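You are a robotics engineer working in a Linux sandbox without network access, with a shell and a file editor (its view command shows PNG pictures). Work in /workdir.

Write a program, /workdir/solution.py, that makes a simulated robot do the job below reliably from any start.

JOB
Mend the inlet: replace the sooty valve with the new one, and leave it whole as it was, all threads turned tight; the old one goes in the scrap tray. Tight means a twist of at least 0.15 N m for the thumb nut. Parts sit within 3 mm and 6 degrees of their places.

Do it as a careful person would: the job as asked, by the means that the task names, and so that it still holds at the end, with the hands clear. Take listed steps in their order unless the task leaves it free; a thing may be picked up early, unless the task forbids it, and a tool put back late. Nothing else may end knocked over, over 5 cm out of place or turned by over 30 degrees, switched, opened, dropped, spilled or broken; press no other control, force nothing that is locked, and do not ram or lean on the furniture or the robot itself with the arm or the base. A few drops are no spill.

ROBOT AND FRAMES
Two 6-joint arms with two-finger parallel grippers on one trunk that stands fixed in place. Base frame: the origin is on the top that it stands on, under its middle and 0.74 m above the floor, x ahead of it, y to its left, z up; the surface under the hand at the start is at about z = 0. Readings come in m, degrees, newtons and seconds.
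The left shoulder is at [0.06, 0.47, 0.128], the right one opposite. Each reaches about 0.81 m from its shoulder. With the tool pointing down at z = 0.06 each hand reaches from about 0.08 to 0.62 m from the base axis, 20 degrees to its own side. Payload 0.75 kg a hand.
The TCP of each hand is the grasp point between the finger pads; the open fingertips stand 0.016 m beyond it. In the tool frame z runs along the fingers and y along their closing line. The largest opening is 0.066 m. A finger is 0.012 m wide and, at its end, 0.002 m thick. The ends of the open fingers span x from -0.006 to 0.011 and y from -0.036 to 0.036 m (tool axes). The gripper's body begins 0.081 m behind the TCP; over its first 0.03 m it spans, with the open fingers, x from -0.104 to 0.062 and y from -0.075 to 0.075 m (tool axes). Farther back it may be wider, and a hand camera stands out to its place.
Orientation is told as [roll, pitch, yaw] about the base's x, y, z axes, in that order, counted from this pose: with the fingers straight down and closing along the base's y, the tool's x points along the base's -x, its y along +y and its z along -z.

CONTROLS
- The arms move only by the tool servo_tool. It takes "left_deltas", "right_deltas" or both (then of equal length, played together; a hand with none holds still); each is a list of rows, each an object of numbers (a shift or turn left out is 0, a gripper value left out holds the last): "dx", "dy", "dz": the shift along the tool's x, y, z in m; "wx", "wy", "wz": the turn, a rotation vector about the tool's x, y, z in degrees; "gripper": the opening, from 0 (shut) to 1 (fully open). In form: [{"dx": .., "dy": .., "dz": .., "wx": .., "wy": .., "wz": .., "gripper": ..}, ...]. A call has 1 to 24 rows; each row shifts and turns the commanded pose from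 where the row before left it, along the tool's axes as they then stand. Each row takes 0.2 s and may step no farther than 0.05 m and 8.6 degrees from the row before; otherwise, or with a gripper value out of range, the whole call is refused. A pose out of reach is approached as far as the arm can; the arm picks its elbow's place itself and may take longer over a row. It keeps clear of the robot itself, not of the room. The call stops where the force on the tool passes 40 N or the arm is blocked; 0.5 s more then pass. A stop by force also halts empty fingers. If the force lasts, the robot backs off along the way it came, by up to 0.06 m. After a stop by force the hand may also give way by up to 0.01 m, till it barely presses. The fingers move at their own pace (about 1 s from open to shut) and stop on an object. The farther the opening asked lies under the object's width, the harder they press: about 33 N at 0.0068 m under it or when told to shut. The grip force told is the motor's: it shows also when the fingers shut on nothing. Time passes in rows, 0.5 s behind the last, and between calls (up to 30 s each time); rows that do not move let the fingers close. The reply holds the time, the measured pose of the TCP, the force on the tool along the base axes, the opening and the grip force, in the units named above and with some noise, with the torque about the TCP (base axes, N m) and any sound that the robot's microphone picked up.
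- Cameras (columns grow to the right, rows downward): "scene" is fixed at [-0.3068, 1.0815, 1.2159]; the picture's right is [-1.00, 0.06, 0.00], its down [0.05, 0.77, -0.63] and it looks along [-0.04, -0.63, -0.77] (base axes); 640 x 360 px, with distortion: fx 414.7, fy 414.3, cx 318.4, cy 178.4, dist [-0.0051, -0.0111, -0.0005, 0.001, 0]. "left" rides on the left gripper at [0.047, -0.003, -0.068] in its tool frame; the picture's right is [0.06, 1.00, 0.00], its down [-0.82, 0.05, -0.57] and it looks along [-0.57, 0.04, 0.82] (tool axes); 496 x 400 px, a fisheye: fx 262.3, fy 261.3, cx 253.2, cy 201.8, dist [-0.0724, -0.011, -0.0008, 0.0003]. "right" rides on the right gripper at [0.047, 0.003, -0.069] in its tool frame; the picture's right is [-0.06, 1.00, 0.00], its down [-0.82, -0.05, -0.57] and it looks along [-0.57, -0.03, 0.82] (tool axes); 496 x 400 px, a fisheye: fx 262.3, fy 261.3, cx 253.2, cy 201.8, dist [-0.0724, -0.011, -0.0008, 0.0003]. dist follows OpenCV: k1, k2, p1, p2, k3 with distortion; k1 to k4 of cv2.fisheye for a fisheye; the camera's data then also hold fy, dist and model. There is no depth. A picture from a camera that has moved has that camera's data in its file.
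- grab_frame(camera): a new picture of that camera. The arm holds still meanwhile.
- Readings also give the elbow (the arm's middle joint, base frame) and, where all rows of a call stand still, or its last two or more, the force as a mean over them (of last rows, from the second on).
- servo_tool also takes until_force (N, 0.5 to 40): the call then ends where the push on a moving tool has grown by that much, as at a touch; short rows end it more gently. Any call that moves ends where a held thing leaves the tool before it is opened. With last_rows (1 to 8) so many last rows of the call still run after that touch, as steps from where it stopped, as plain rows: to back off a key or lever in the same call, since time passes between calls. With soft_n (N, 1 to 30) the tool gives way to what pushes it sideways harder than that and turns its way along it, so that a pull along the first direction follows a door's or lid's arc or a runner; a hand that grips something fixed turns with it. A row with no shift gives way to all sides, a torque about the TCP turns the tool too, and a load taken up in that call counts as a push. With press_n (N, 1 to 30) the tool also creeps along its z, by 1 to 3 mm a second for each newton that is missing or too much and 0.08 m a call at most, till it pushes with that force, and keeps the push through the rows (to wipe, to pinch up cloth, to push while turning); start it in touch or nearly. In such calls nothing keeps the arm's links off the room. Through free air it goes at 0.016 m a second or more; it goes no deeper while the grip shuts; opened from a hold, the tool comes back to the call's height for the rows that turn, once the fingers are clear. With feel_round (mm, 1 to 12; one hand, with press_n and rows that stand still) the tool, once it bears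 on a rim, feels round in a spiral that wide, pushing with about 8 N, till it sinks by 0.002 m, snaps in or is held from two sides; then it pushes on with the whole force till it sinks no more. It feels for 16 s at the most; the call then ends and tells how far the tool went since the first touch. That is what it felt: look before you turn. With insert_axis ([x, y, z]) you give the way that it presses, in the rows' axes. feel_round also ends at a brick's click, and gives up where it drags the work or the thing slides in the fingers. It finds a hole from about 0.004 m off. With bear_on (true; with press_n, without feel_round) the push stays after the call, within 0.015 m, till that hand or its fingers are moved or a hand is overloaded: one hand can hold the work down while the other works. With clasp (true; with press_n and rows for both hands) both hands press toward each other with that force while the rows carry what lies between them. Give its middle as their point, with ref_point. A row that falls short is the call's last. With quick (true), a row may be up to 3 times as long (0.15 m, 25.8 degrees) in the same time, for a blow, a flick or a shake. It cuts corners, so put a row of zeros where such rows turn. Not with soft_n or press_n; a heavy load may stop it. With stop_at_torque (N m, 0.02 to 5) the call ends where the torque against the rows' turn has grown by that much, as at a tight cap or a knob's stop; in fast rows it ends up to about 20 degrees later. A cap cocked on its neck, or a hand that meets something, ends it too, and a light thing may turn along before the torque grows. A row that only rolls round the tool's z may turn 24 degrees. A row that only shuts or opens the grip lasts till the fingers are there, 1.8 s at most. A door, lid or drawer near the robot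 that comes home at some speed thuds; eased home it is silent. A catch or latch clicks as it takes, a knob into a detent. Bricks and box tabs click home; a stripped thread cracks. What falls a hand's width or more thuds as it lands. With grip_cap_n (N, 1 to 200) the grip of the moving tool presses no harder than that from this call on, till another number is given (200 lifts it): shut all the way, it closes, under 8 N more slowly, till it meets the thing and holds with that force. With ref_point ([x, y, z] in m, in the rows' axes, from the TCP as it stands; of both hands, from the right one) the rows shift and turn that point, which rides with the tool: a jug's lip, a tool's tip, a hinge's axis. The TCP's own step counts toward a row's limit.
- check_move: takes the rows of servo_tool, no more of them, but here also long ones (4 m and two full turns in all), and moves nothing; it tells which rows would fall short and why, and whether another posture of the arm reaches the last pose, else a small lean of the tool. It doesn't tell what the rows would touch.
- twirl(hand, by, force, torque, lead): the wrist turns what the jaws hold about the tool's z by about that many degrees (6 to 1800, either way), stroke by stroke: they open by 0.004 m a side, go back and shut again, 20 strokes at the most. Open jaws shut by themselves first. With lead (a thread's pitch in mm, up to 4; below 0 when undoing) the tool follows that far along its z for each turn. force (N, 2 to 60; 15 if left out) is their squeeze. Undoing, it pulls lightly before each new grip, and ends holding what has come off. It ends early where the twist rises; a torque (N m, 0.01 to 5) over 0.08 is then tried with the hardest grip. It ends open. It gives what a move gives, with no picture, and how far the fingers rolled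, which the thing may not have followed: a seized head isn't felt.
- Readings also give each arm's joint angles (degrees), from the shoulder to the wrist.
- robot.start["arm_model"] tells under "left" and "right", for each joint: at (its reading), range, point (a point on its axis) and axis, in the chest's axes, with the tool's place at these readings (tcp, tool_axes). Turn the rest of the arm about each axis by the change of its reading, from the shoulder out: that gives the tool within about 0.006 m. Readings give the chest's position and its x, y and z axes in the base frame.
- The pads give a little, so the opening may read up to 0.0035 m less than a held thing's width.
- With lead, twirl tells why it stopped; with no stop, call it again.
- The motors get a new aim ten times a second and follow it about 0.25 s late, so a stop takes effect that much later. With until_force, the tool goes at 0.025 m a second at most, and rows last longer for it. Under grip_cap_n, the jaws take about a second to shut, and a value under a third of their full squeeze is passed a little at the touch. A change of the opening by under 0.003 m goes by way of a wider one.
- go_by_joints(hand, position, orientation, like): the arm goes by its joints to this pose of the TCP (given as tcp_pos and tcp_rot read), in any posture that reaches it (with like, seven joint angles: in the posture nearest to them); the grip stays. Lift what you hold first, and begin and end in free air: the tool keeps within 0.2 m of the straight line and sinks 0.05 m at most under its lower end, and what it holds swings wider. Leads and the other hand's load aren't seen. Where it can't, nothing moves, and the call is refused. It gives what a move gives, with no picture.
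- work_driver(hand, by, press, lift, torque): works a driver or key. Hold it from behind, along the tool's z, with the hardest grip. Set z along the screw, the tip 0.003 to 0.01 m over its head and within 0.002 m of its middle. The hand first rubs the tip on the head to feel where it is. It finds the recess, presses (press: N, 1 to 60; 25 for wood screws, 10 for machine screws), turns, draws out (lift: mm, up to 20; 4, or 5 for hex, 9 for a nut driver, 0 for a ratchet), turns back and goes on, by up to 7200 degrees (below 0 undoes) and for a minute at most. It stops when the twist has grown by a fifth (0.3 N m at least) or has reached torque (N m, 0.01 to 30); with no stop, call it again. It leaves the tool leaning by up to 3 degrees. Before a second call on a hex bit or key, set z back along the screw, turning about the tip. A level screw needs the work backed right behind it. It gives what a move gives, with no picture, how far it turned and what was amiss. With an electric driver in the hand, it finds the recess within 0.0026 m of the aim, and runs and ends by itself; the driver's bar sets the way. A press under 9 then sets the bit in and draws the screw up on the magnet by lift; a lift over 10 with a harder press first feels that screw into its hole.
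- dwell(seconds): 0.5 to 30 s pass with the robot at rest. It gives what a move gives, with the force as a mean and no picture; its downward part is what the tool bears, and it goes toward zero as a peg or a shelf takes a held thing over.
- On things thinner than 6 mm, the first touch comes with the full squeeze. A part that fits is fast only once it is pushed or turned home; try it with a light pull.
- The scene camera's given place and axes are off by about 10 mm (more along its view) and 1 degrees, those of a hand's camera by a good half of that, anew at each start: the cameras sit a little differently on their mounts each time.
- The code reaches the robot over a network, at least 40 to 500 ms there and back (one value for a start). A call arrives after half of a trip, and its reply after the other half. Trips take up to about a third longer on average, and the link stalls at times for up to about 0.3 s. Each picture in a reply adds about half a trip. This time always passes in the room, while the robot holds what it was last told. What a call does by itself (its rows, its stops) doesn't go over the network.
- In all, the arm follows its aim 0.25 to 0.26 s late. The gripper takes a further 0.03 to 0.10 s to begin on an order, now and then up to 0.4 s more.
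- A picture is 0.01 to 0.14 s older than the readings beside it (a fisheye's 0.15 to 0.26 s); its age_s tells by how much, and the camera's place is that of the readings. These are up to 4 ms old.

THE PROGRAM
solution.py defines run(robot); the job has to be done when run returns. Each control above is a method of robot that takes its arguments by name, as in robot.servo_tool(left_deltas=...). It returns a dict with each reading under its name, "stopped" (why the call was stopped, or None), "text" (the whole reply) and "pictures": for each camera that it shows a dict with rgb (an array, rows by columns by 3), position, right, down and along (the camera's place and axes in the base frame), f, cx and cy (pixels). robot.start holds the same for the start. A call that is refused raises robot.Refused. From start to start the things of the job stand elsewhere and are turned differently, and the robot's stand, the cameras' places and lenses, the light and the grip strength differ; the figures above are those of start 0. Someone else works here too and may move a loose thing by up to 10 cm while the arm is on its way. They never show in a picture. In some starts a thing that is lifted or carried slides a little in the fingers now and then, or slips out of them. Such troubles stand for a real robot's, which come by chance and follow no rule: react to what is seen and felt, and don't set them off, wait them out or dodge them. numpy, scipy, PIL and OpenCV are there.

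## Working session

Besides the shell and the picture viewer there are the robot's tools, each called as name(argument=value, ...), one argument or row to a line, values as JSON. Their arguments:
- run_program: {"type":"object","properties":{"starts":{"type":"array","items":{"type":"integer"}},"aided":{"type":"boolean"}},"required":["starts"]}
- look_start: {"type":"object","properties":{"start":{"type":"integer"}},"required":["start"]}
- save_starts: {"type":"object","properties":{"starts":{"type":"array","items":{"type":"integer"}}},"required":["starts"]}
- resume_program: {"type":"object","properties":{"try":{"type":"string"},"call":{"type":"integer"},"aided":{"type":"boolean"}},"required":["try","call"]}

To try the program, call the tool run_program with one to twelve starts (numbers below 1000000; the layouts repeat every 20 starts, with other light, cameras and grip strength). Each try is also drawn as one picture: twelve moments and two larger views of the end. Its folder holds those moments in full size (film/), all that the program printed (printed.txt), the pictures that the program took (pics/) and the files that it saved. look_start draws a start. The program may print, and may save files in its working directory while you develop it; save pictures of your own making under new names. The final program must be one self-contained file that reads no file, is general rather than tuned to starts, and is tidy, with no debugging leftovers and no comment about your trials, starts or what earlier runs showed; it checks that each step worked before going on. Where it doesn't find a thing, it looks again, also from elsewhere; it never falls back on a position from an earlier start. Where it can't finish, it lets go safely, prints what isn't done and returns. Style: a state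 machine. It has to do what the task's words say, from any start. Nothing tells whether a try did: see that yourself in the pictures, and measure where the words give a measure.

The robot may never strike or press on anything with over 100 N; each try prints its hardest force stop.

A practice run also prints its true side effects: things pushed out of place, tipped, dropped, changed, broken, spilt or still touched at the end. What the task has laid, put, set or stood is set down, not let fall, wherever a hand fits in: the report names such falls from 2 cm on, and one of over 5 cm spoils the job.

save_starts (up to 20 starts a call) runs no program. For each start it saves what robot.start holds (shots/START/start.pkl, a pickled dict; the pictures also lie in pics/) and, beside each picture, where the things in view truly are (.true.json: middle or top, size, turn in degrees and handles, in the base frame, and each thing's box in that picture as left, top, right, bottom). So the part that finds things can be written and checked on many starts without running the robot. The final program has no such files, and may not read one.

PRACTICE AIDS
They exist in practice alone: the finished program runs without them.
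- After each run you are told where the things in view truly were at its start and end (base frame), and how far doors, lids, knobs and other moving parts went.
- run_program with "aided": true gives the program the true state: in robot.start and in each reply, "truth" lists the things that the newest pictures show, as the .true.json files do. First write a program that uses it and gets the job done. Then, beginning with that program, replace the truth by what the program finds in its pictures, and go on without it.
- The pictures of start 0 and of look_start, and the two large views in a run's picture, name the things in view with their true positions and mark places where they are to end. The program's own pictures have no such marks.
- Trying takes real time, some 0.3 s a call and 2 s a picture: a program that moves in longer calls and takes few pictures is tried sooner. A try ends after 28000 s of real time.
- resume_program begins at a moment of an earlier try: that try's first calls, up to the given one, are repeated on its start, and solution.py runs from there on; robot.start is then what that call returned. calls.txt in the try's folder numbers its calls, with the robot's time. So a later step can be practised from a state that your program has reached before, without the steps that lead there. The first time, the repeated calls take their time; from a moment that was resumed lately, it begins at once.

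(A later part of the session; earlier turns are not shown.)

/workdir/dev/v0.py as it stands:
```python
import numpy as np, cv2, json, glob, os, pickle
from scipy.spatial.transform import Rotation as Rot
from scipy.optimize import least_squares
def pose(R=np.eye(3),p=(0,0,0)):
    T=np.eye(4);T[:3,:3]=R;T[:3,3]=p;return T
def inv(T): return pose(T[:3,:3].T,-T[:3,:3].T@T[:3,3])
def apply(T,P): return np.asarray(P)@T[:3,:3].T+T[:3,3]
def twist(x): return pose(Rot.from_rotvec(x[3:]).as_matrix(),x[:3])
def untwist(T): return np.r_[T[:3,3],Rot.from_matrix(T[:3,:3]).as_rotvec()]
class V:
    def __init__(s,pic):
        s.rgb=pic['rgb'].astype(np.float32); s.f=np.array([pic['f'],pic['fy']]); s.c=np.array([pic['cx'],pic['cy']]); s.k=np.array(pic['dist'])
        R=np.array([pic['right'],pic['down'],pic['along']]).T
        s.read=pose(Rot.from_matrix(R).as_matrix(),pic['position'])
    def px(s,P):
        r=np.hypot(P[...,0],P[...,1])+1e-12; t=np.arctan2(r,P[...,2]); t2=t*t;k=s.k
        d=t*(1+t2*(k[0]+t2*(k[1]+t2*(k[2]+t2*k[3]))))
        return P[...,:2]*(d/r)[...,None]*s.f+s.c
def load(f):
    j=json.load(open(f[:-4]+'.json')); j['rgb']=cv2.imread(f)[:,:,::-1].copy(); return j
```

View /workdir/tmp/m.png

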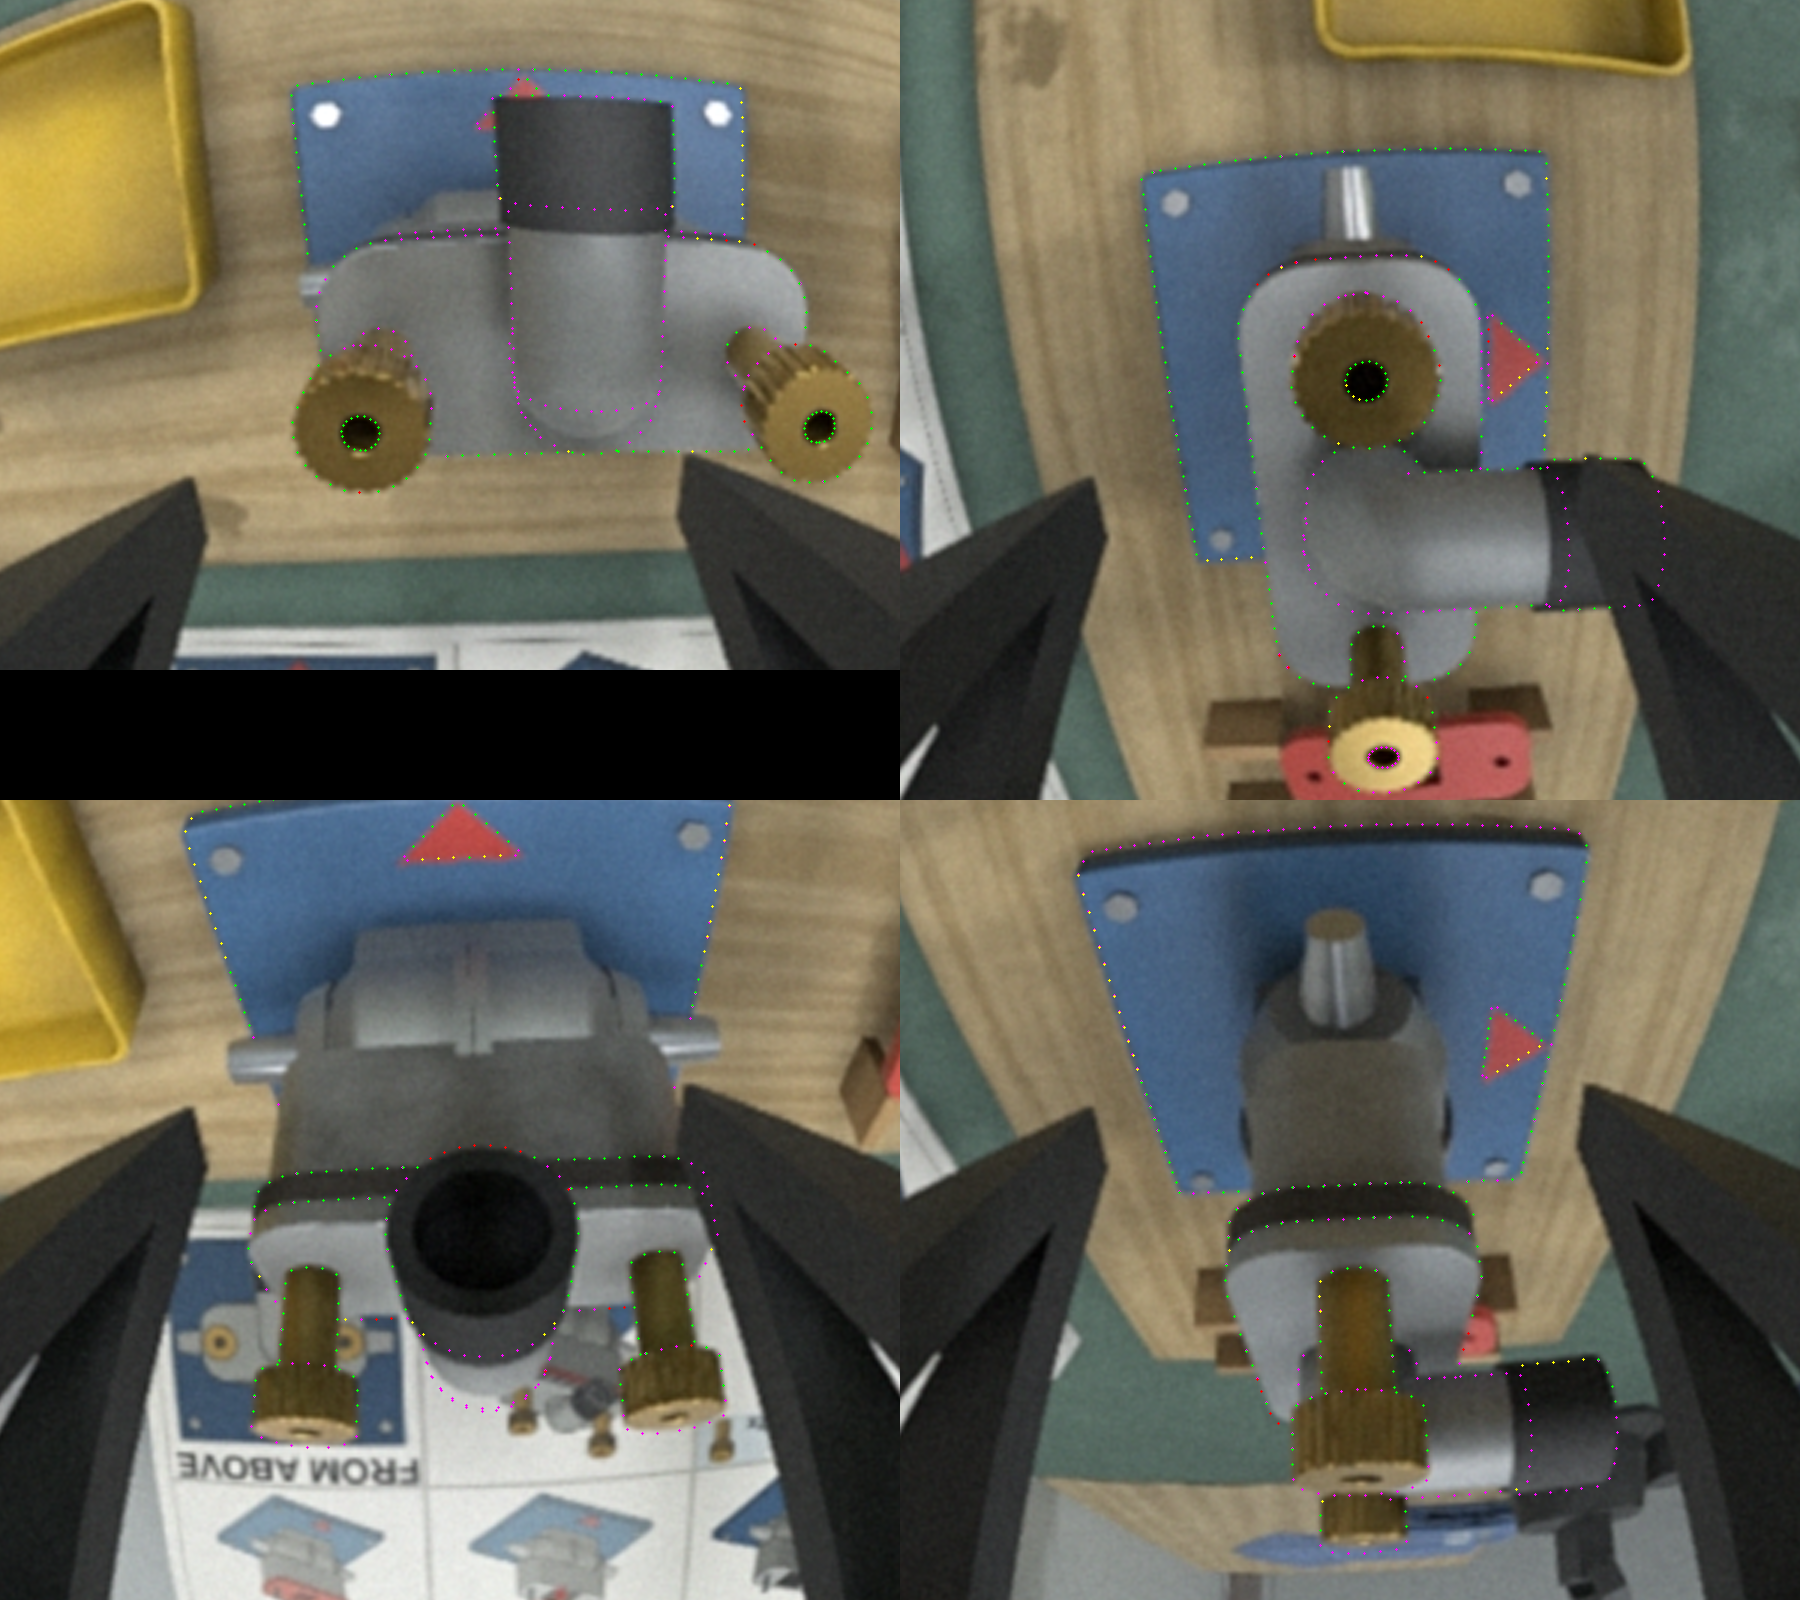

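```bash
cd /workdir && ls -la . dev src runs && cat src/10_geometry.py src/20_shapes.py
```

```text
.:
total 44
drwxr-xr-x  9 agent agent 4096 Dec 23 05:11 .
drwxr-xr-x 22 root  root  4096 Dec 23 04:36 ..
drwxr-xr-x  2 agent agent 4096 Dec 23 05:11 dev
drwxr-xr-x  2 agent agent 4096 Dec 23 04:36 pics
drwxr-xr-x  5 agent agent 4096 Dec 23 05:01 runs
drwxr-xr-x 22 agent agent 4096 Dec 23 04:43 shots
-rw-r--r--  1 agent agent 2780 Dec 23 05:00 solution.py
drwxr-xr-x  2 agent agent 4096 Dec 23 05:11 src
drwxr-xr-x  3 agent agent 4096 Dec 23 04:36 start0
drwxr-xr-x  2 agent agent 4096 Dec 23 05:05 tmp

dev:
total 68
drwxr-xr-x 2 agent agent 4096 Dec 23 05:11 .
drwxr-xr-x 9 agent agent 4096 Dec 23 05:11 ..
-rw-r--r-- 1 agent agent 1777 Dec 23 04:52 ba0.py
-rw-r--r-- 1 agent agent 2920 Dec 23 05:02 ba1.py
-rw-r--r-- 1 agent agent 5331 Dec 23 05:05 ba2.py
-rw-r--r-- 1 agent agent 1564 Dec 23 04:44 base0.py
-rw-r--r-- 1 agent agent 1001 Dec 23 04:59 kin.py
-rw-r--r-- 1 agent agent  977 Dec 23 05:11 lib.py
-rw-r--r-- 1 agent agent 1550 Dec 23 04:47 mont.py
-rw-r--r-- 1 agent agent  784 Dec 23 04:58 t1.py
-rw-r--r-- 1 agent agent 1411 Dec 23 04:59 t2.py
-rw-r--r-- 1 agent agent 1899 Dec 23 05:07 t3.py
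-rw-r--r-- 1 agent agent  812 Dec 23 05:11 t4.py
-rw-r--r-- 1 agent agent 1090 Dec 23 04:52 v0.py
-rw-r--r-- 1 agent agent 4915 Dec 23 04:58 v1.py

runs:
total 20
drwxr-xr-x 5 agent agent 4096 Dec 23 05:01 .
drwxr-xr-x 9 agent agent 4096 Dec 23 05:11 ..
drwxr-xr-x 4 agent agent 4096 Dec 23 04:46 002_start0
drwxr-xr-x 4 agent agent 4096 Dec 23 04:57 003_start0
drwxr-xr-x 4 agent agent 4096 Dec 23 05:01 004_start0

src:
total 36
drwxr-xr-x 2 agent agent  4096 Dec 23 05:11 .
drwxr-xr-x 9 agent agent  4096 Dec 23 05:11 ..
-rw-r--r-- 1 agent agent  2512 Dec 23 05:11 10_geometry.py
-rw-r--r-- 1 agent agent  5521 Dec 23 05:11 20_shapes.py
-rw-r--r-- 1 agent agent  3161 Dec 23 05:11 30_parts.py
-rw-r--r-- 1 agent agent 10138 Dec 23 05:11 40_vision.py
import itertools

import cv2
import numpy as np
from scipy.spatial import ConvexHull
from scipy.spatial.transform import Rotation

X, Y, Z = np.eye(3)
DOWN = np.diag([-1.0, 1.0, -1.0])


# ------------------------------------------------------------------ rigid motions

def pose(R=np.eye(3), p=(0, 0, 0)):
    T = np.eye(4)
    T[:3, :3], T[:3, 3] = R, p
    return T


def shift(*p):
    return pose(p=np.ravel(p))


def turn(axis, degrees):
    return pose(Rotation.from_rotvec(np.radians(degrees) * np.asarray(axis)).as_matrix())


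def inverse(T):
    return pose(T[:3, :3].T, -T[:3, :3].T @ T[:3, 3])


def apply(T, points):
    return np.asarray(points) @ T[:3, :3].T + T[:3, 3]


def unit(v):
    return v / (np.linalg.norm(v, axis=-1, keepdims=True) + 1e-12)


def rotvec(R):
    return Rotation.from_matrix(R).as_rotvec()


def nudge(x):
    """The pose that six numbers (shift, rotation vector) stand for."""
    return pose(Rotation.from_rotvec(x[3:]).as_matrix(), x[:3])


def six(T):
    return np.r_[T[:3, 3], rotvec(T[:3, :3])]


def gap(A, B):
    """Shift and rotation vector that lead from B to A, along the outer axes."""
    return np.r_[A[:3, 3] - B[:3, 3], rotvec(A[:3, :3] @ B[:3, :3].T)]


def moved(T, x):
    return pose(Rotation.from_rotvec(x[3:]).as_matrix() @ T[:3, :3], T[:3, 3] + x[:3])


def distance(A, B):
    """Metres and degrees between two poses."""
    x = gap(A, B)
    return np.linalg.norm(x[:3]), np.degrees(np.linalg.norm(x[3:]))


def angle(a, b):
    return np.degrees(np.arccos(np.clip(unit(a) @ unit(b), -1, 1)))


def aligning(a, b):
    """The least rotation that lays direction a along b."""
    return turn(unit(np.cross(a, b)), angle(a, b))


def adjoint(T):
    """Carries six numbers given in the frame T into the frame that T is given in."""
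    A = np.zeros((6, 6))
    A[:3, :3] = A[3:, 3:] = T[:3, :3]
    A[:3, 3:] = np.cross(T[:3, 3], T[:3, :3].T).T
    return A


def spread(metres, degrees):
    """A covariance of a pose from standard deviations."""
    return np.diag(np.r_[np.ones(3) * metres, np.radians(np.ones(3) * degrees)] ** 2)


def downward(p, yaw=0.0):
    """A tool pose at p with the fingers straight down."""
    return shift(p) @ turn(Z, yaw) @ pose(DOWN)


def between(A, B, step, degrees):
    """Poses on the straight way from A to B, without A."""
    metres, turned = distance(A, B)
    n = max(1, int(np.ceil(max(metres / step, turned / degrees))))
    x = gap(B, A)
    return [moved(A, x * i / n) for i in range(1, n + 1)]


# ------------------------------------------------------------------ shapes

class Lump:
    """A convex piece of one colour; a piece without colour only hides and blocks."""

    def __init__(self, corners, colour=None):
        corners = np.asarray(corners, float)
        hull = ConvexHull(corners)
        self.corners, self.colour = corners[hull.vertices], colour
        self.planes = np.unique(hull.equations.round(6), axis=0)
        self.middle = self.corners.mean(0)
        self.radius = np.linalg.norm(self.corners - self.middle, axis=1).max()

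    def outline(self, eye, step):
        """Points of the silhouette seen from eye, with tangents and outward normals."""
        look = unit(self.middle - eye)
        a = unit(np.cross(look, np.eye(3)[np.argmin(abs(look))]))
        rays = self.corners - eye
        flat = rays @ np.c_[a, np.cross(look, a)] / np.maximum(rays @ look, 1e-3)[:, None]
        ring = cv2.convexHull((flat * 1000).astype(np.float32), returnPoints=False).ravel()
        loop = self.corners[np.r_[ring, ring[0]]]
        run = np.r_[0, np.cumsum(np.linalg.norm(np.diff(flat[np.r_[ring, ring[0]]], axis=0), axis=1))]
        at = np.arange(step / 2, run[-1], step)
        k = np.searchsorted(run, at) - 1
        side = loop[k + 1] - loop[k]
        points = loop[k] + side * ((at - run[k]) / (run[k + 1] - run[k]))[:, None]
        out = unit(np.cross(side, points - eye))
        return points, unit(side), out * np.sign(((points - self.middle) * out).sum(1))[:, None]

    def hides(self, eye, points, margin):
        """Which points lie behind this piece, grown by margin."""
        rays = points - eye
        room = margin - self.planes[:, 3] - self.planes[:, :3] @ eye
        rate = rays @ self.planes[:, :3].T
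        with np.errstate(divide="ignore", invalid="ignore"):
            at = room / rate
        enter = np.where(rate < 0, at, 0).max(1)
        leave = np.where(rate >= 0, at, 1e9).min(1)
        return (enter < leave) & (enter < 1 - 2.5 * max(margin, 0.0003) / np.linalg.norm(rays, axis=1))

    def clearance(self, points):
        return (points @ self.planes[:, :3].T + self.planes[:, 3]).max(1)


class Mark:
    """A closed line on a level face, with the colours inside and outside it."""

    def __init__(self, corners, z, inside, outside, facing=1, step=0.0015):
        loop = np.c_[np.vstack([corners, corners[:1]]), np.full(len(corners) + 1, z)]
        run = np.r_[0, np.cumsum(np.linalg.norm(np.diff(loop, axis=0), axis=1))]
        at = np.arange(step / 2, run[-1], step)
        k = np.searchsorted(run, at) - 1
        self.tangents = unit(loop[k + 1] - loop[k])
        self.points = loop[k] + self.tangents * (at - run[k])[:, None]
        self.out = np.cross(self.tangents, Z)
        self.z, self.facing, self.inside, self.outside = z, facing, inside, outside


class Shape:
    def __init__(self, lumps, marks=()):
        self.lumps, self.marks = list(lumps), list(marks)
        self.corners = np.vstack([lump.corners for lump in self.lumps])

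    def hides(self, eye, points, margin):
        return np.any([lump.hides(eye, points, margin) for lump in self.lumps], axis=0)

    def clearance(self, points, far=0.05):
        """The least distance of the points from the shape, or far if it is more."""
        least = far
        for lump in self.lumps:
            near = points[((points - lump.middle) ** 2).sum(1) < (lump.radius + far) ** 2]
            if len(near):
                least = min(least, lump.clearance(near).min())
        return least

    def skin(self, step):
        """Points spread over the surface."""
        points = []
        for lump in self.lumps:
            for a, b, c in lump.corners[ConvexHull(lump.corners).simplices]:
                n = int(np.ceil(max(np.linalg.norm([b - a, c - a, c - b], axis=1)) / step))
                points += [a + (b - a) * i / n + (c - a) * j / n for i in range(n + 1) for j in range(n + 1 - i)]
        points = np.array(points)
        return points[np.unique(np.round(points / step), axis=0, return_index=True)[1]]

    def edges(self, eye, step):
        """The lines that eye can see: points, tangents, outward normals, colour inside, colour outside."""
        lines = [(*lump.outline(eye, step), lump.colour, None) for lump in self.lumps if lump.colour]
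        lines += [(m.points, m.tangents, m.out, m.inside, m.outside) for m in self.marks
                  if (unit(eye - m.points[0])[2] * m.facing) > 0.3]
        for points, tangents, out, inside, outside in lines:
            seen = ~self.hides(eye, points, -0.0002)
            yield points[seen], tangents[seen], out[seen], inside, outside


def ring(r, x=0.0, y=0.0, n=24):
    a = np.arange(n) * 2 * np.pi / n
    return np.c_[x + r * np.cos(a), y + r * np.sin(a)]


def rounded(hx, hy, r):
    a = np.linspace(0, np.pi / 2, 7)
    return np.vstack([np.c_[sx * (hx - r) + r * np.cos(a + k * np.pi / 2), sy * (hy - r) + r * np.sin(a + k * np.pi / 2)]
                      for k, (sx, sy) in enumerate([(1, 1), (-1, 1), (-1, -1), (1, -1)])])


def prism(outline, low, high, colour=None, at=np.eye(4)):
    return Lump(apply(at, [(x, y, z) for z in (low, high) for x, y in outline]), colour)


def block(xs, ys, zs, colour=None):
    return Lump(list(itertools.product(xs, ys, zs)), colour)


def ball(r, middle, colour):
    return Lump([np.r_[p, r * np.sin(a)] + middle for a in np.radians(np.arange(-75, 76, 15))
                 for p in ring(r * np.cos(a), n=16)] + [middle + r * Z], colour)
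```

```bash
cd /workdir && cat src/30_parts.py src/40_vision.py
```

```text
# ------------------------------------------------------------------ the parts
# The bench frame has its origin on the table under the housing, y along the studs
# and x against the red arrow. A part's frame has its origin in the face that it is seated on.

STUD_Y = 0.038
BOARD_TOP, PLATE_TOP, PORT_TOP, STUD_TOP = 0.012, 0.020, 0.104, 0.127
VALVE_THICK, MANIFOLD_THICK = 0.007, 0.006
FLANGE = rounded(0.023, 0.050, 0.014)
NUT_HEIGHT, NUT_HEAD, NUT_WIDTH = 0.036, 0.012, 0.022
PIPE_HEIGHT, PIPE_RADIUS = 0.024, 0.013
ALONG_Y, ALONG_X = turn(X, -90), turn(Y, 90)

HOUSING = Shape(
    [prism(rounded(0.062, 0.070, 0.002), BOARD_TOP, PLATE_TOP, "blue"),
     prism(rounded(0.019, 0.048, 0.012), 0.05, PORT_TOP),
     block((-0.024, 0.024), (-0.03, 0.03), (PLATE_TOP, 0.05)),
     prism(ring(0.031, n=12), -0.042, 0.042, at=shift(0, 0, 0.053) @ ALONG_Y),
     prism(ring(0.008, n=8), -0.07, 0.07, at=shift(0, 0, 0.053) @ ALONG_Y)]
    + [prism(ring(0.003, 0, y, 8), PORT_TOP, STUD_TOP) for y in (-STUD_Y, STUD_Y)],
    [Mark(np.array([(-0.060, 0), (-0.042, -0.016), (-0.042, 0.016)]), PLATE_TOP, "red", "blue", step=0.004)])


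def valve_shape(colour):
    cage = [(s * w, y, z) for s in (-1, 1) for y in (-0.014, 0.014) for w, z in ((0.012, 0), (0.002, -0.026))]
    return Shape([prism(FLANGE, 0, VALVE_THICK, colour), Lump(cage)],
                 [Mark(ring(0.0035, 0, y), VALVE_THICK, None, colour) for y in (-STUD_Y, STUD_Y)] if colour == "red" else [])


NEW_VALVE, SOOTY_VALVE = valve_shape("red"), valve_shape("dark")
MANIFOLD = Shape([prism(FLANGE, 0, MANIFOLD_THICK, "grey"),
                  prism(ring(PIPE_RADIUS), MANIFOLD_THICK, PIPE_HEIGHT, "grey"),
                  ball(PIPE_RADIUS, PIPE_HEIGHT * Z, "grey"),
                  prism(ring(PIPE_RADIUS), -0.034, 0, "grey", shift(0, 0, PIPE_HEIGHT) @ ALONG_X),
                  prism(ring(0.0145), -0.052, -0.034, "dark", shift(0, 0, PIPE_HEIGHT) @ ALONG_X)])
NUT = Shape([prism(ring(0.0108), NUT_HEIGHT - NUT_HEAD, NUT_HEIGHT, "brass"),
             prism(ring(0.006), 0, NUT_HEIGHT - NUT_HEAD, "brass")],
            [Mark(ring(0.003), NUT_HEIGHT, None, "brass", step=0.001)])

VALVE_SEAT = shift(0, 0, PORT_TOP)
MANIFOLD_SEAT = shift(0, 0, PORT_TOP + VALVE_THICK)
NUT_SEATS = {side: shift(0, side * STUD_Y, PORT_TOP + VALVE_THICK + MANIFOLD_THICK) for side in (1, -1)}

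# The finger on the tool's +y side, with y counted from half the opening.
FINGER_LINES = [((0.00905, -0.00063, 0.01425), (0.0007, -0.00075, 0.01399), (0, -1, 1), 6),
                ((-0.0011, -0.00049, 0.01297), (-0.02366, 0.00581, -0.04888), (-1, -1, 0), 20),
                ((0.00936, 0.00164, 0.01302), (0.0183, 0.02157, -0.03223), (1, 1, 0.5), 20)]
FINGER = Shape([Lump([(x, y, 0.015) for x in (0.0003, 0.0092) for y in (-0.0006, 0.0012)]
                     + [(x, y, -0.05) for x in (-0.0245, 0.022) for y in (0.006, 0.029)]),
                prism(ring(0.014, n=10), 0.007, 0.03, at=shift(0.017, 0, -0.053) @ ALONG_Y),
                block((-0.03, 0.022), (0.007, 0.035), (-0.081, -0.05))])


def finger_poses(width):
    return [pose(np.diag([1.0, side, 1.0]), (0, side * width / 2, 0)) for side in (1, -1)]


# ------------------------------------------------------------------ pictures

def shows(colour, rgb):
    """Where the white-balanced pixels have the named colour."""
    total = rgb.sum(-1)
    r, g, b = np.moveaxis(rgb, -1, 0) / (total + 15)
    if colour == "blue":
        return (b - r > 0.10) & (b - g > 0.04)
    if colour == "wood":
        return (r - b > 0.07) & (r - b < 0.24) & (r - g < 0.10) & (total > 90)
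    if colour == "red":
        return r - g > 0.18
    if colour == "brass":
        return (r - b > 0.185) & (r - g < 0.17) & (g - b > 0.11)
    if colour == "yellow":
        return (r - b > 0.28) & (r - g < 0.15) & (total > 150)
    if colour == "grey":
        return (r - b < 0.07) & (b - r < 0.09) & (g - r < 0.04) & (total > 170)
    return (total < 200) & (abs(r - b) < 0.1) & (g - r < 0.04)


class View:
    """One picture with its lens."""

    def __init__(self, picture, gains=1.0):
        self.rgb = (picture["rgb"] * gains).astype(np.float32)
        self.focus = np.array([picture["f"], picture["fy"]])
        self.centre = np.array([picture["cx"], picture["cy"]])
        self.dist, self.fisheye = np.asarray(picture["dist"]), picture["model"] == "fisheye"
        axes = np.array([picture["right"], picture["down"], picture["along"]]).T
        self.given = pose(Rotation.from_matrix(axes).as_matrix(), picture["position"])

    def pixels(self, points):
        """Where points, given in the camera's frame, appear."""
        r = np.hypot(points[..., 0], points[..., 1]) + 1e-12
        t = np.minimum(np.arctan2(r, points[..., 2]), 1.5 if self.fisheye else 1.0)
        if self.fisheye:
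            bent = t * np.polyval(np.r_[self.dist[::-1], 1], t * t)
        else:
            bent = np.tan(t) * np.polyval([self.dist[1], self.dist[0], 1], np.tan(t) ** 2)
        return points[..., :2] * (bent / r)[..., None] * self.focus + self.centre

    def ray(self, pixel):
        """The direction, in the camera's frame, in which a pixel looks."""
        t = np.linspace(0, 1.2 if self.fisheye else 0.95, 300)
        radii = (self.pixels(np.c_[np.sin(t), 0 * t, np.cos(t)])[:, 0] - self.centre[0]) / self.focus[0]
        flat = (np.asarray(pixel) - self.centre) / self.focus
        t = np.interp(np.linalg.norm(flat), radii, t)
        return np.r_[unit(flat) * np.sin(t), np.cos(t)]

    def covers(self, pixels, border=4):
        rows, columns = self.rgb.shape[:2]
        inside = (pixels > border).all(-1) & (pixels < (columns - 1 - border, rows - 1 - border)).all(-1)
        return inside & (np.linalg.norm(pixels - self.centre, axis=-1) < 246 - border) if self.fisheye else inside

    def colours(self, pixels):
        pixels = np.asarray(pixels, np.float32)
        return cv2.remap(self.rgb, pixels[..., 0], pixels[..., 1], cv2.INTER_LINEAR)

    def find_edges(self, T, points, tangents, out, inside, outside, reach):
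        """Seeks each point of a line across it; gives the points found, their pixels and the normals there."""
        seen = apply(T, points)
        start = self.pixels(seen)
        along = unit(self.pixels(seen + 1e-4 * tangents @ T[:3, :3].T) - start)
        across = np.c_[along[:, 1], -along[:, 0]]
        across *= np.sign(((self.pixels(seen + 1e-4 * out @ T[:3, :3].T) - start) * across).sum(1))[:, None]
        half, side = int(2 * reach), 5
        steps = np.arange(-half - side, half + side + 1) / 2
        line = start[:, None] + steps[None, :, None] * across[:, None]
        profile = sum(self.colours(line + k * along[:, None]) for k in (-1, 0, 1)) / 3
        i = np.arange(side, len(steps) - side)
        within, beyond = profile[:, i - side], profile[:, i + side]
        change = (profile[:, i + 1] + profile[:, i + 2] - profile[:, i - 1] - profile[:, i - 2]) / 2
        own, other = (within, beyond) if inside else (beyond, within)
        colour = inside or outside
        shade = (change * unit(own)).sum(-1)
        strength = np.sqrt(np.maximum((change ** 2).sum(-1) - (0.9 * shade ** 2 if colour != "dark" else 0), 0))
        fits = shows(colour, own)
        if inside and outside:
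            fits &= shows(outside, other)
        elif colour == "dark":
            fits &= (shade > 0) & (other.sum(-1) > 1.25 * own.sum(-1))
        elif inside:
            fits &= shows("wood", other) if colour == "blue" else ~shows(colour, other)
        else:
            fits &= ~shows(colour, other) | (other.sum(-1) < 0.6 * own.sum(-1))
        fits[:, 1:-1] &= (strength[:, 1:-1] >= strength[:, :-2]) & (strength[:, 1:-1] >= strength[:, 2:])
        fits[:, [0, -1]] = False
        score = np.where(fits & (strength > 4), strength * np.exp(-0.5 * (steps[i] / reach) ** 2), 0)
        found = np.flatnonzero(score.max(1) > 0)
        best = score[found].argmax(1)
        before, peak, after = (strength[found, best + k] for k in (-1, 0, 1))
        offset = steps[i][best] + 0.25 * (before - after) / np.minimum(before - 2 * peak + after, -1e-6)
        return points[found], start[found] + offset[:, None] * across[found], across[found]


class Fit:
    """The pose T of a model in a camera's frame, fitted to the edges in a picture.

    lines(eye) gives the model's visible lines. prior and covariance tell where the model is expected.
    info and pull are the picture's own evidence, as normal equations about T.
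    """

    def __init__(self, view, lines, prior, covariance, reach, start=None):
        self.T = prior if start is None else start
        stiffness = np.linalg.inv(covariance)
        reaches = [reach * 0.6 ** k for k in range(8) if reach * 0.6 ** k > 3.5] + [3.5, 2.5]
        for reach in reaches:
            self.match(view, lines(inverse(self.T)[:3, 3]), reach)
            for _ in range(3):
                self.weigh(view, max(0.7, reach / 2.5 - 0.3))
                self.T = self.T @ nudge(np.linalg.solve(
                    self.info + stiffness, self.pull - stiffness @ six(inverse(prior) @ self.T)))
        self.weigh(view, 0.7)
        self.good = int((abs(self.misses) < 1.0).sum())
        self.share = self.good / max(self.sought, 1)
        away = six(inverse(prior) @ self.T)
        self.surprise = away @ stiffness @ away
        self.score = (1 / (1 + (self.misses / 0.7) ** 2)).sum() - self.surprise / 2

    def match(self, view, lines, reach):
        found = [(np.zeros((0, 3)), np.zeros((0, 2)), np.zeros((0, 2)))]
        self.sought = 0
        for points, tangents, out, inside, outside in lines:
            keep = view.covers(view.pixels(apply(self.T, points)))
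            self.sought += keep.sum()
            if keep.any():
                found.append(view.find_edges(self.T, points[keep], tangents[keep], out[keep], inside, outside, reach))
        self.points, self.targets, self.normals = (np.vstack(x) for x in zip(*found))

    def weigh(self, view, scale):
        seen = apply(self.T, self.points)
        pixels = view.pixels(seen)
        slope = np.stack([((view.pixels(seen + 1e-5 * axis) - pixels) * self.normals).sum(1) / 1e-5
                          for axis in self.T[:3, :3].T], 1)
        rows = np.c_[slope, np.cross(self.points, slope)]
        self.misses = ((self.targets - pixels) * self.normals).sum(1)
        weights = 1 / (scale * (1 + (self.misses / scale) ** 2)) ** 2
        self.info = rows.T @ (weights[:, None] * rows)
        self.pull = rows.T @ (weights * self.misses)

    def evidence(self, about, floor):
        """Information and pull about another pose, blunted by the covariance floor."""
        blunt = np.linalg.inv(np.eye(6) + self.info @ floor)
        info = blunt @ self.info
        return info, info @ six(inverse(about) @ self.T) + blunt @ self.pull


def visible(things, blockers=(), step=0.02):
    """A function that gives the lines of things (shape, pose) that the others and the blockers leave in sight."""
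    def lines(eye):
        for k, (shape, T) in enumerate(things):
            for points, tangents, out, inside, outside in shape.edges(apply(inverse(T), eye), step):
                points, seen = apply(T, points), np.ones(len(points), bool)
                for other, place in [*things[:k], *things[k + 1:], *blockers]:
                    back = inverse(place)
                    seen &= ~other.hides(apply(back, eye), apply(back, points), 0.001)
                yield points[seen], tangents[seen] @ T[:3, :3].T, out[seen] @ T[:3, :3].T, inside, outside
    return lines


def finger_lines(width):
    lines = []
    for T, (a, b, out, n) in itertools.product(finger_poses(width), FINGER_LINES):
        side = T[:3, :3] @ np.subtract(b, a)
        lines.append((apply(T, np.linspace(a, b, n + 2)[1:-1]), np.tile(unit(side), (n, 1)),
                      np.tile(T[:3, :3] @ out, (n, 1)), "dark", None))
    return lambda eye: lines


def find_plate(view, camera, xs, ys, yaws):
    """The pose on the table at which a picture best shows a blue plate on wood, and how well."""
    cell, pad = 0.004, 0.1
    x, y = np.arange(xs[0] - pad, xs[1] + pad, cell), np.arange(ys[0] - pad, ys[1] + pad, cell)
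    grid = np.stack(np.meshgrid(x, y, [PLATE_TOP], indexing="ij"), -1)[:, :, 0]
    pixels = view.pixels(apply(inverse(camera), grid))
    rgb, seen = view.colours(pixels), view.covers(pixels)
    blue, wood = ((shows(c, rgb) & seen).astype(np.float32) for c in ("blue", "wood"))
    span = np.arange(-pad, pad + cell / 2, cell)
    best = (0.0, None)
    for yaw in yaws:
        local = abs(np.stack(np.meshgrid(span, span, indexing="ij"), -1) @ turn(Z, yaw)[:2, :2])
        plate = (local < (0.062, 0.07)).all(-1).astype(np.float32)
        rim = (local < (0.08, 0.088)).all(-1).astype(np.float32) - plate
        plate, rim = plate / plate.sum(), rim / rim.sum()
        score = np.minimum(cv2.filter2D(blue, -1, plate - rim), 0.6) + 0.5 * cv2.filter2D(wood, -1, rim - plate)
        score *= (cv2.filter2D(blue, -1, plate) > 0.1) & (cv2.filter2D(wood, -1, rim) > 0.2)
        i, j = np.unravel_index(score.argmax(), score.shape)
        if score[i, j] - 0.001 * abs(yaw) > best[0]:
            best = (score[i, j] - 0.001 * abs(yaw), shift(x[i], y[j], 0) @ turn(Z, yaw))
    return best
```

```bash
cd /workdir && cat dev/lib.py dev/base0.py dev/kin.py dev/t4.py dev/mont.py
```

```text
import glob,os,pickle,json,sys
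sys.path.insert(0,'/workdir/dev')
for _f in sorted(glob.glob('/workdir/src/*.py')): exec(compile(open(_f).read(),_f,'exec'))
np.set_printoptions(linewidth=200,suppress=True,precision=4)
from mont import mont
def loadpic(f):
    j=json.load(open(f[:-4]+'.json')); j['rgb']=cv2.imread(f)[:,:,::-1].copy(); return j
def drawfit(v,fits,s=2,lines=None):
    im=cv2.resize(np.clip(v.rgb[:,:,::-1],0,255).astype(np.uint8),None,fx=s,fy=s,interpolation=cv2.INTER_CUBIC)
    for f in fits:
        if lines:
            for l in lines(inverse(f.T)[:3,3]):
                for a in v.pixels(apply(f.T,l[0])): cv2.circle(im,tuple(((a+.5)*s-.5).round().astype(int)),1,(255,0,255),-1)
        for a,e in zip(v.pixels(apply(f.T,f.points)),f.misses):
            cv2.circle(im,tuple(((a+.5)*s-.5).round().astype(int)),1,(0,255,0) if abs(e)<.7 else (0,255,255) if e>0 else (0,0,255),-1)
    return im
def mm(x): return np.r_[x[:3]*1e3,np.degrees(x[3:])].round(2)
import numpy as np, pickle, time
from scipy.spatial.transform import Rotation as Rot
R0=np.diag([-1.,1,-1])
def rmat(rpy): return Rot.from_euler('xyz',rpy,degrees=True).as_matrix()@R0
def rpy(R): return Rot.from_matrix(R@R0).as_euler('xyz',degrees=True)
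class Rig:
    def __init__(s,robot):
        s.r=robot; s.last=robot.start; s.cmd={h:s.pose(h) for h in ('left','right')}
    def pose(s,h): return np.array(s.last[h+'_tcp_pos']),rmat(s.last[h+'_tcp_rot'])
    def call(s,name,**k):
        o=getattr(s.r,name)(**k)
        if 'time' in o and 'left_tcp_pos' in o: s.last=o
        return o
    def rows(s,h,p,R,step=0.04,ang=8,grip=None,frm=None):
        p0,Ra=frm if frm is not None else s.cmd[h]
        rv=Rot.from_matrix(Ra.T@R).as_rotvec()
        n=max(1,int(np.ceil(max(np.linalg.norm(p-p0)/step,np.degrees(np.linalg.norm(rv))/ang))))
        out=[]
        for i in range(n):
            Ri=Ra@Rot.from_rotvec(rv*i/n).as_matrix()
            d=Ri.T@(p-p0)/n; w=np.degrees(rv)/n
            r=dict(dx=d[0],dy=d[1],dz=d[2],wx=w[0],wy=w[1],wz=w[2])
            if grip is not None: r['gripper']=grip
            out.append({k:float(v) for k,v in r.items()})
        return out
    def go(s,h,p,R,**k):
        p=np.array(p,float)
        rows=s.rows(h,p,R,frm=s.pose(h),**k)
        for i in range(0,len(rows),24):
            o=s.call('servo_tool',**{h+'_deltas':rows[i:i+24]})
        q,Q=s.pose(h)
        print('go',h,p.round(4),rpy(R).round(1),'->',q,rpy(Q).round(1),o['stopped'],o[h+'_force'],o['time'],list(o.get('pictures',{})))
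        return o
from v0 import *
R0=np.diag([-1.,1,-1])
def rmat(rpy): return Rot.from_euler('xyz',rpy,degrees=True).as_matrix()@R0
IDX=[0,1,3,4,5,6]
class Kin:
    def __init__(s,start,h):
        m=start['arm_model'][h]
        s.q0=np.radians(m['at'])[IDX]; s.ax=np.array(m['axis'])[IDX]; s.ax/=np.linalg.norm(s.ax,axis=1,keepdims=True)
        s.pt=np.array(m['point'])[IDX]+start['chest position']
        s.T0=pose(Rot.from_matrix(np.array(m['tool_axes']).T).as_matrix(),np.array(m['tcp'])+start['chest position'])
    def fk(s,q):
        T=np.eye(4);A=[];P=[]
        for a,p,d in zip(s.ax,s.pt,q-s.q0):
            A.append(T[:3,:3]@a);P.append(apply(T,p))
            R=Rot.from_rotvec(a*d).as_matrix();T=T@pose(R,p-R@p)
        T=T@s.T0;A=np.array(A);P=np.array(P)
        return T,np.vstack([np.cross(A,T[:3,3]-P).T,A.T]),P
def wdiff(A,B): return np.r_[A[:3,3]-B[:3,3],Rot.from_matrix(A[:3,:3]@B[:3,:3].T).as_rotvec()]
def wadd(T,x): return pose(Rot.from_rotvec(x[3:]).as_matrix()@T[:3,:3],T[:3,3]+x[:3])
from lib import *
import time
log=pickle.load(open('runs/003_start0/log.pkl','rb')); D=pickle.load(open('tmp/cal3.pkl','rb'))
things=[(HOUSING,np.eye(4)),(SOOTY_VALVE,VALVE_SEAT),(MANIFOLD,MANIFOLD_SEAT),(NUT,NUT_SEATS[1]),(NUT,NUT_SEATS[-1])]
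H=shift(.26,-.08,0);ims=[]
for f,C in [(log[i]['pic'],D[i]['C']) for i in (3,60)]+[(loadpic(f'runs/002_start0/pics/0{k}_right.png'),None) for k in (26,33)]:
    v=View(f)
    if C is None: C=moved(v.given@nudge(np.r_[-.0013,-.002,-.009,0,0,0]),np.r_[.005,-.002,.004,np.radians([-2.2,1,-.5])])
    t=time.time();L=visible(things)
    F=Fit(v,L,inverse(C)@H,spread(.01,3),15)
    print(F.good,F.sought,time.time()-t);ims.append(drawfit(v,[F],3,L))
mont([ims[0][30:700,330:1230],ims[1][30:830,330:1230],ims[2][200:1000,330:1230],ims[3][200:1000,330:1230]],'tmp/m.png',2)
import sys,cv2,numpy as np,glob,os
def mont(files,out,cols=4,scale=1.0,rot=False,crop=None):
    ims=[]
    for f in files:
        im=cv2.imread(f) if isinstance(f,str) else f
        if crop: im=im[crop[1]:crop[3],crop[0]:crop[2]]
        if rot: im=im[::-1,::-1].copy()
        if scale!=1: im=cv2.resize(im,None,fx=scale,fy=scale,interpolation=cv2.INTER_CUBIC if scale>1 else cv2.INTER_AREA)
        else: im=im.copy()
        if isinstance(f,str): cv2.putText(im,os.path.basename(f)[:-4],(3,14),0,0.5,(0,255,255),1)
        ims.append(im)
    H=max(i.shape[0] for i in ims);W=max(i.shape[1] for i in ims)
    rows=-(-len(ims)//cols)
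    o=np.zeros((rows*H,min(cols,len(ims))*W,3),np.uint8)
    for k,i in enumerate(ims): o[k//cols*H:k//cols*H+i.shape[0],k%cols*W:k%cols*W+i.shape[1]]=i
    cv2.imwrite(out,o)
if __name__=='__main__':
    import argparse
    a=argparse.ArgumentParser();a.add_argument('dir');a.add_argument('ids',nargs='*');a.add_argument('-c',type=int,default=4);a.add_argument('-s',type=float,default=1);a.add_argument('-r',action='store_true');a.add_argument('-o',default='tmp/m.png');a.add_argument('-k',type=int,nargs=4)
    a=a.parse_args()
    d=sorted(glob.glob('runs/%s*'%a.dir))[0] if not os.path.isdir(a.dir) else a.dir
    allf=sorted(glob.glob(d+'/pics/*.png'),key=lambda f:(int(os.path.basename(f).split('_')[0]),f))
    fs=[]
    for i in a.ids:
        lo,hi=(i.split('-')+[i])[:2]
        fs+=[f for f in allf if int(lo)<=int(os.path.basename(f).split('_')[0])<=int(hi)]
    mont(fs or allf,a.o,a.c,a.s,a.r,a.k)
```

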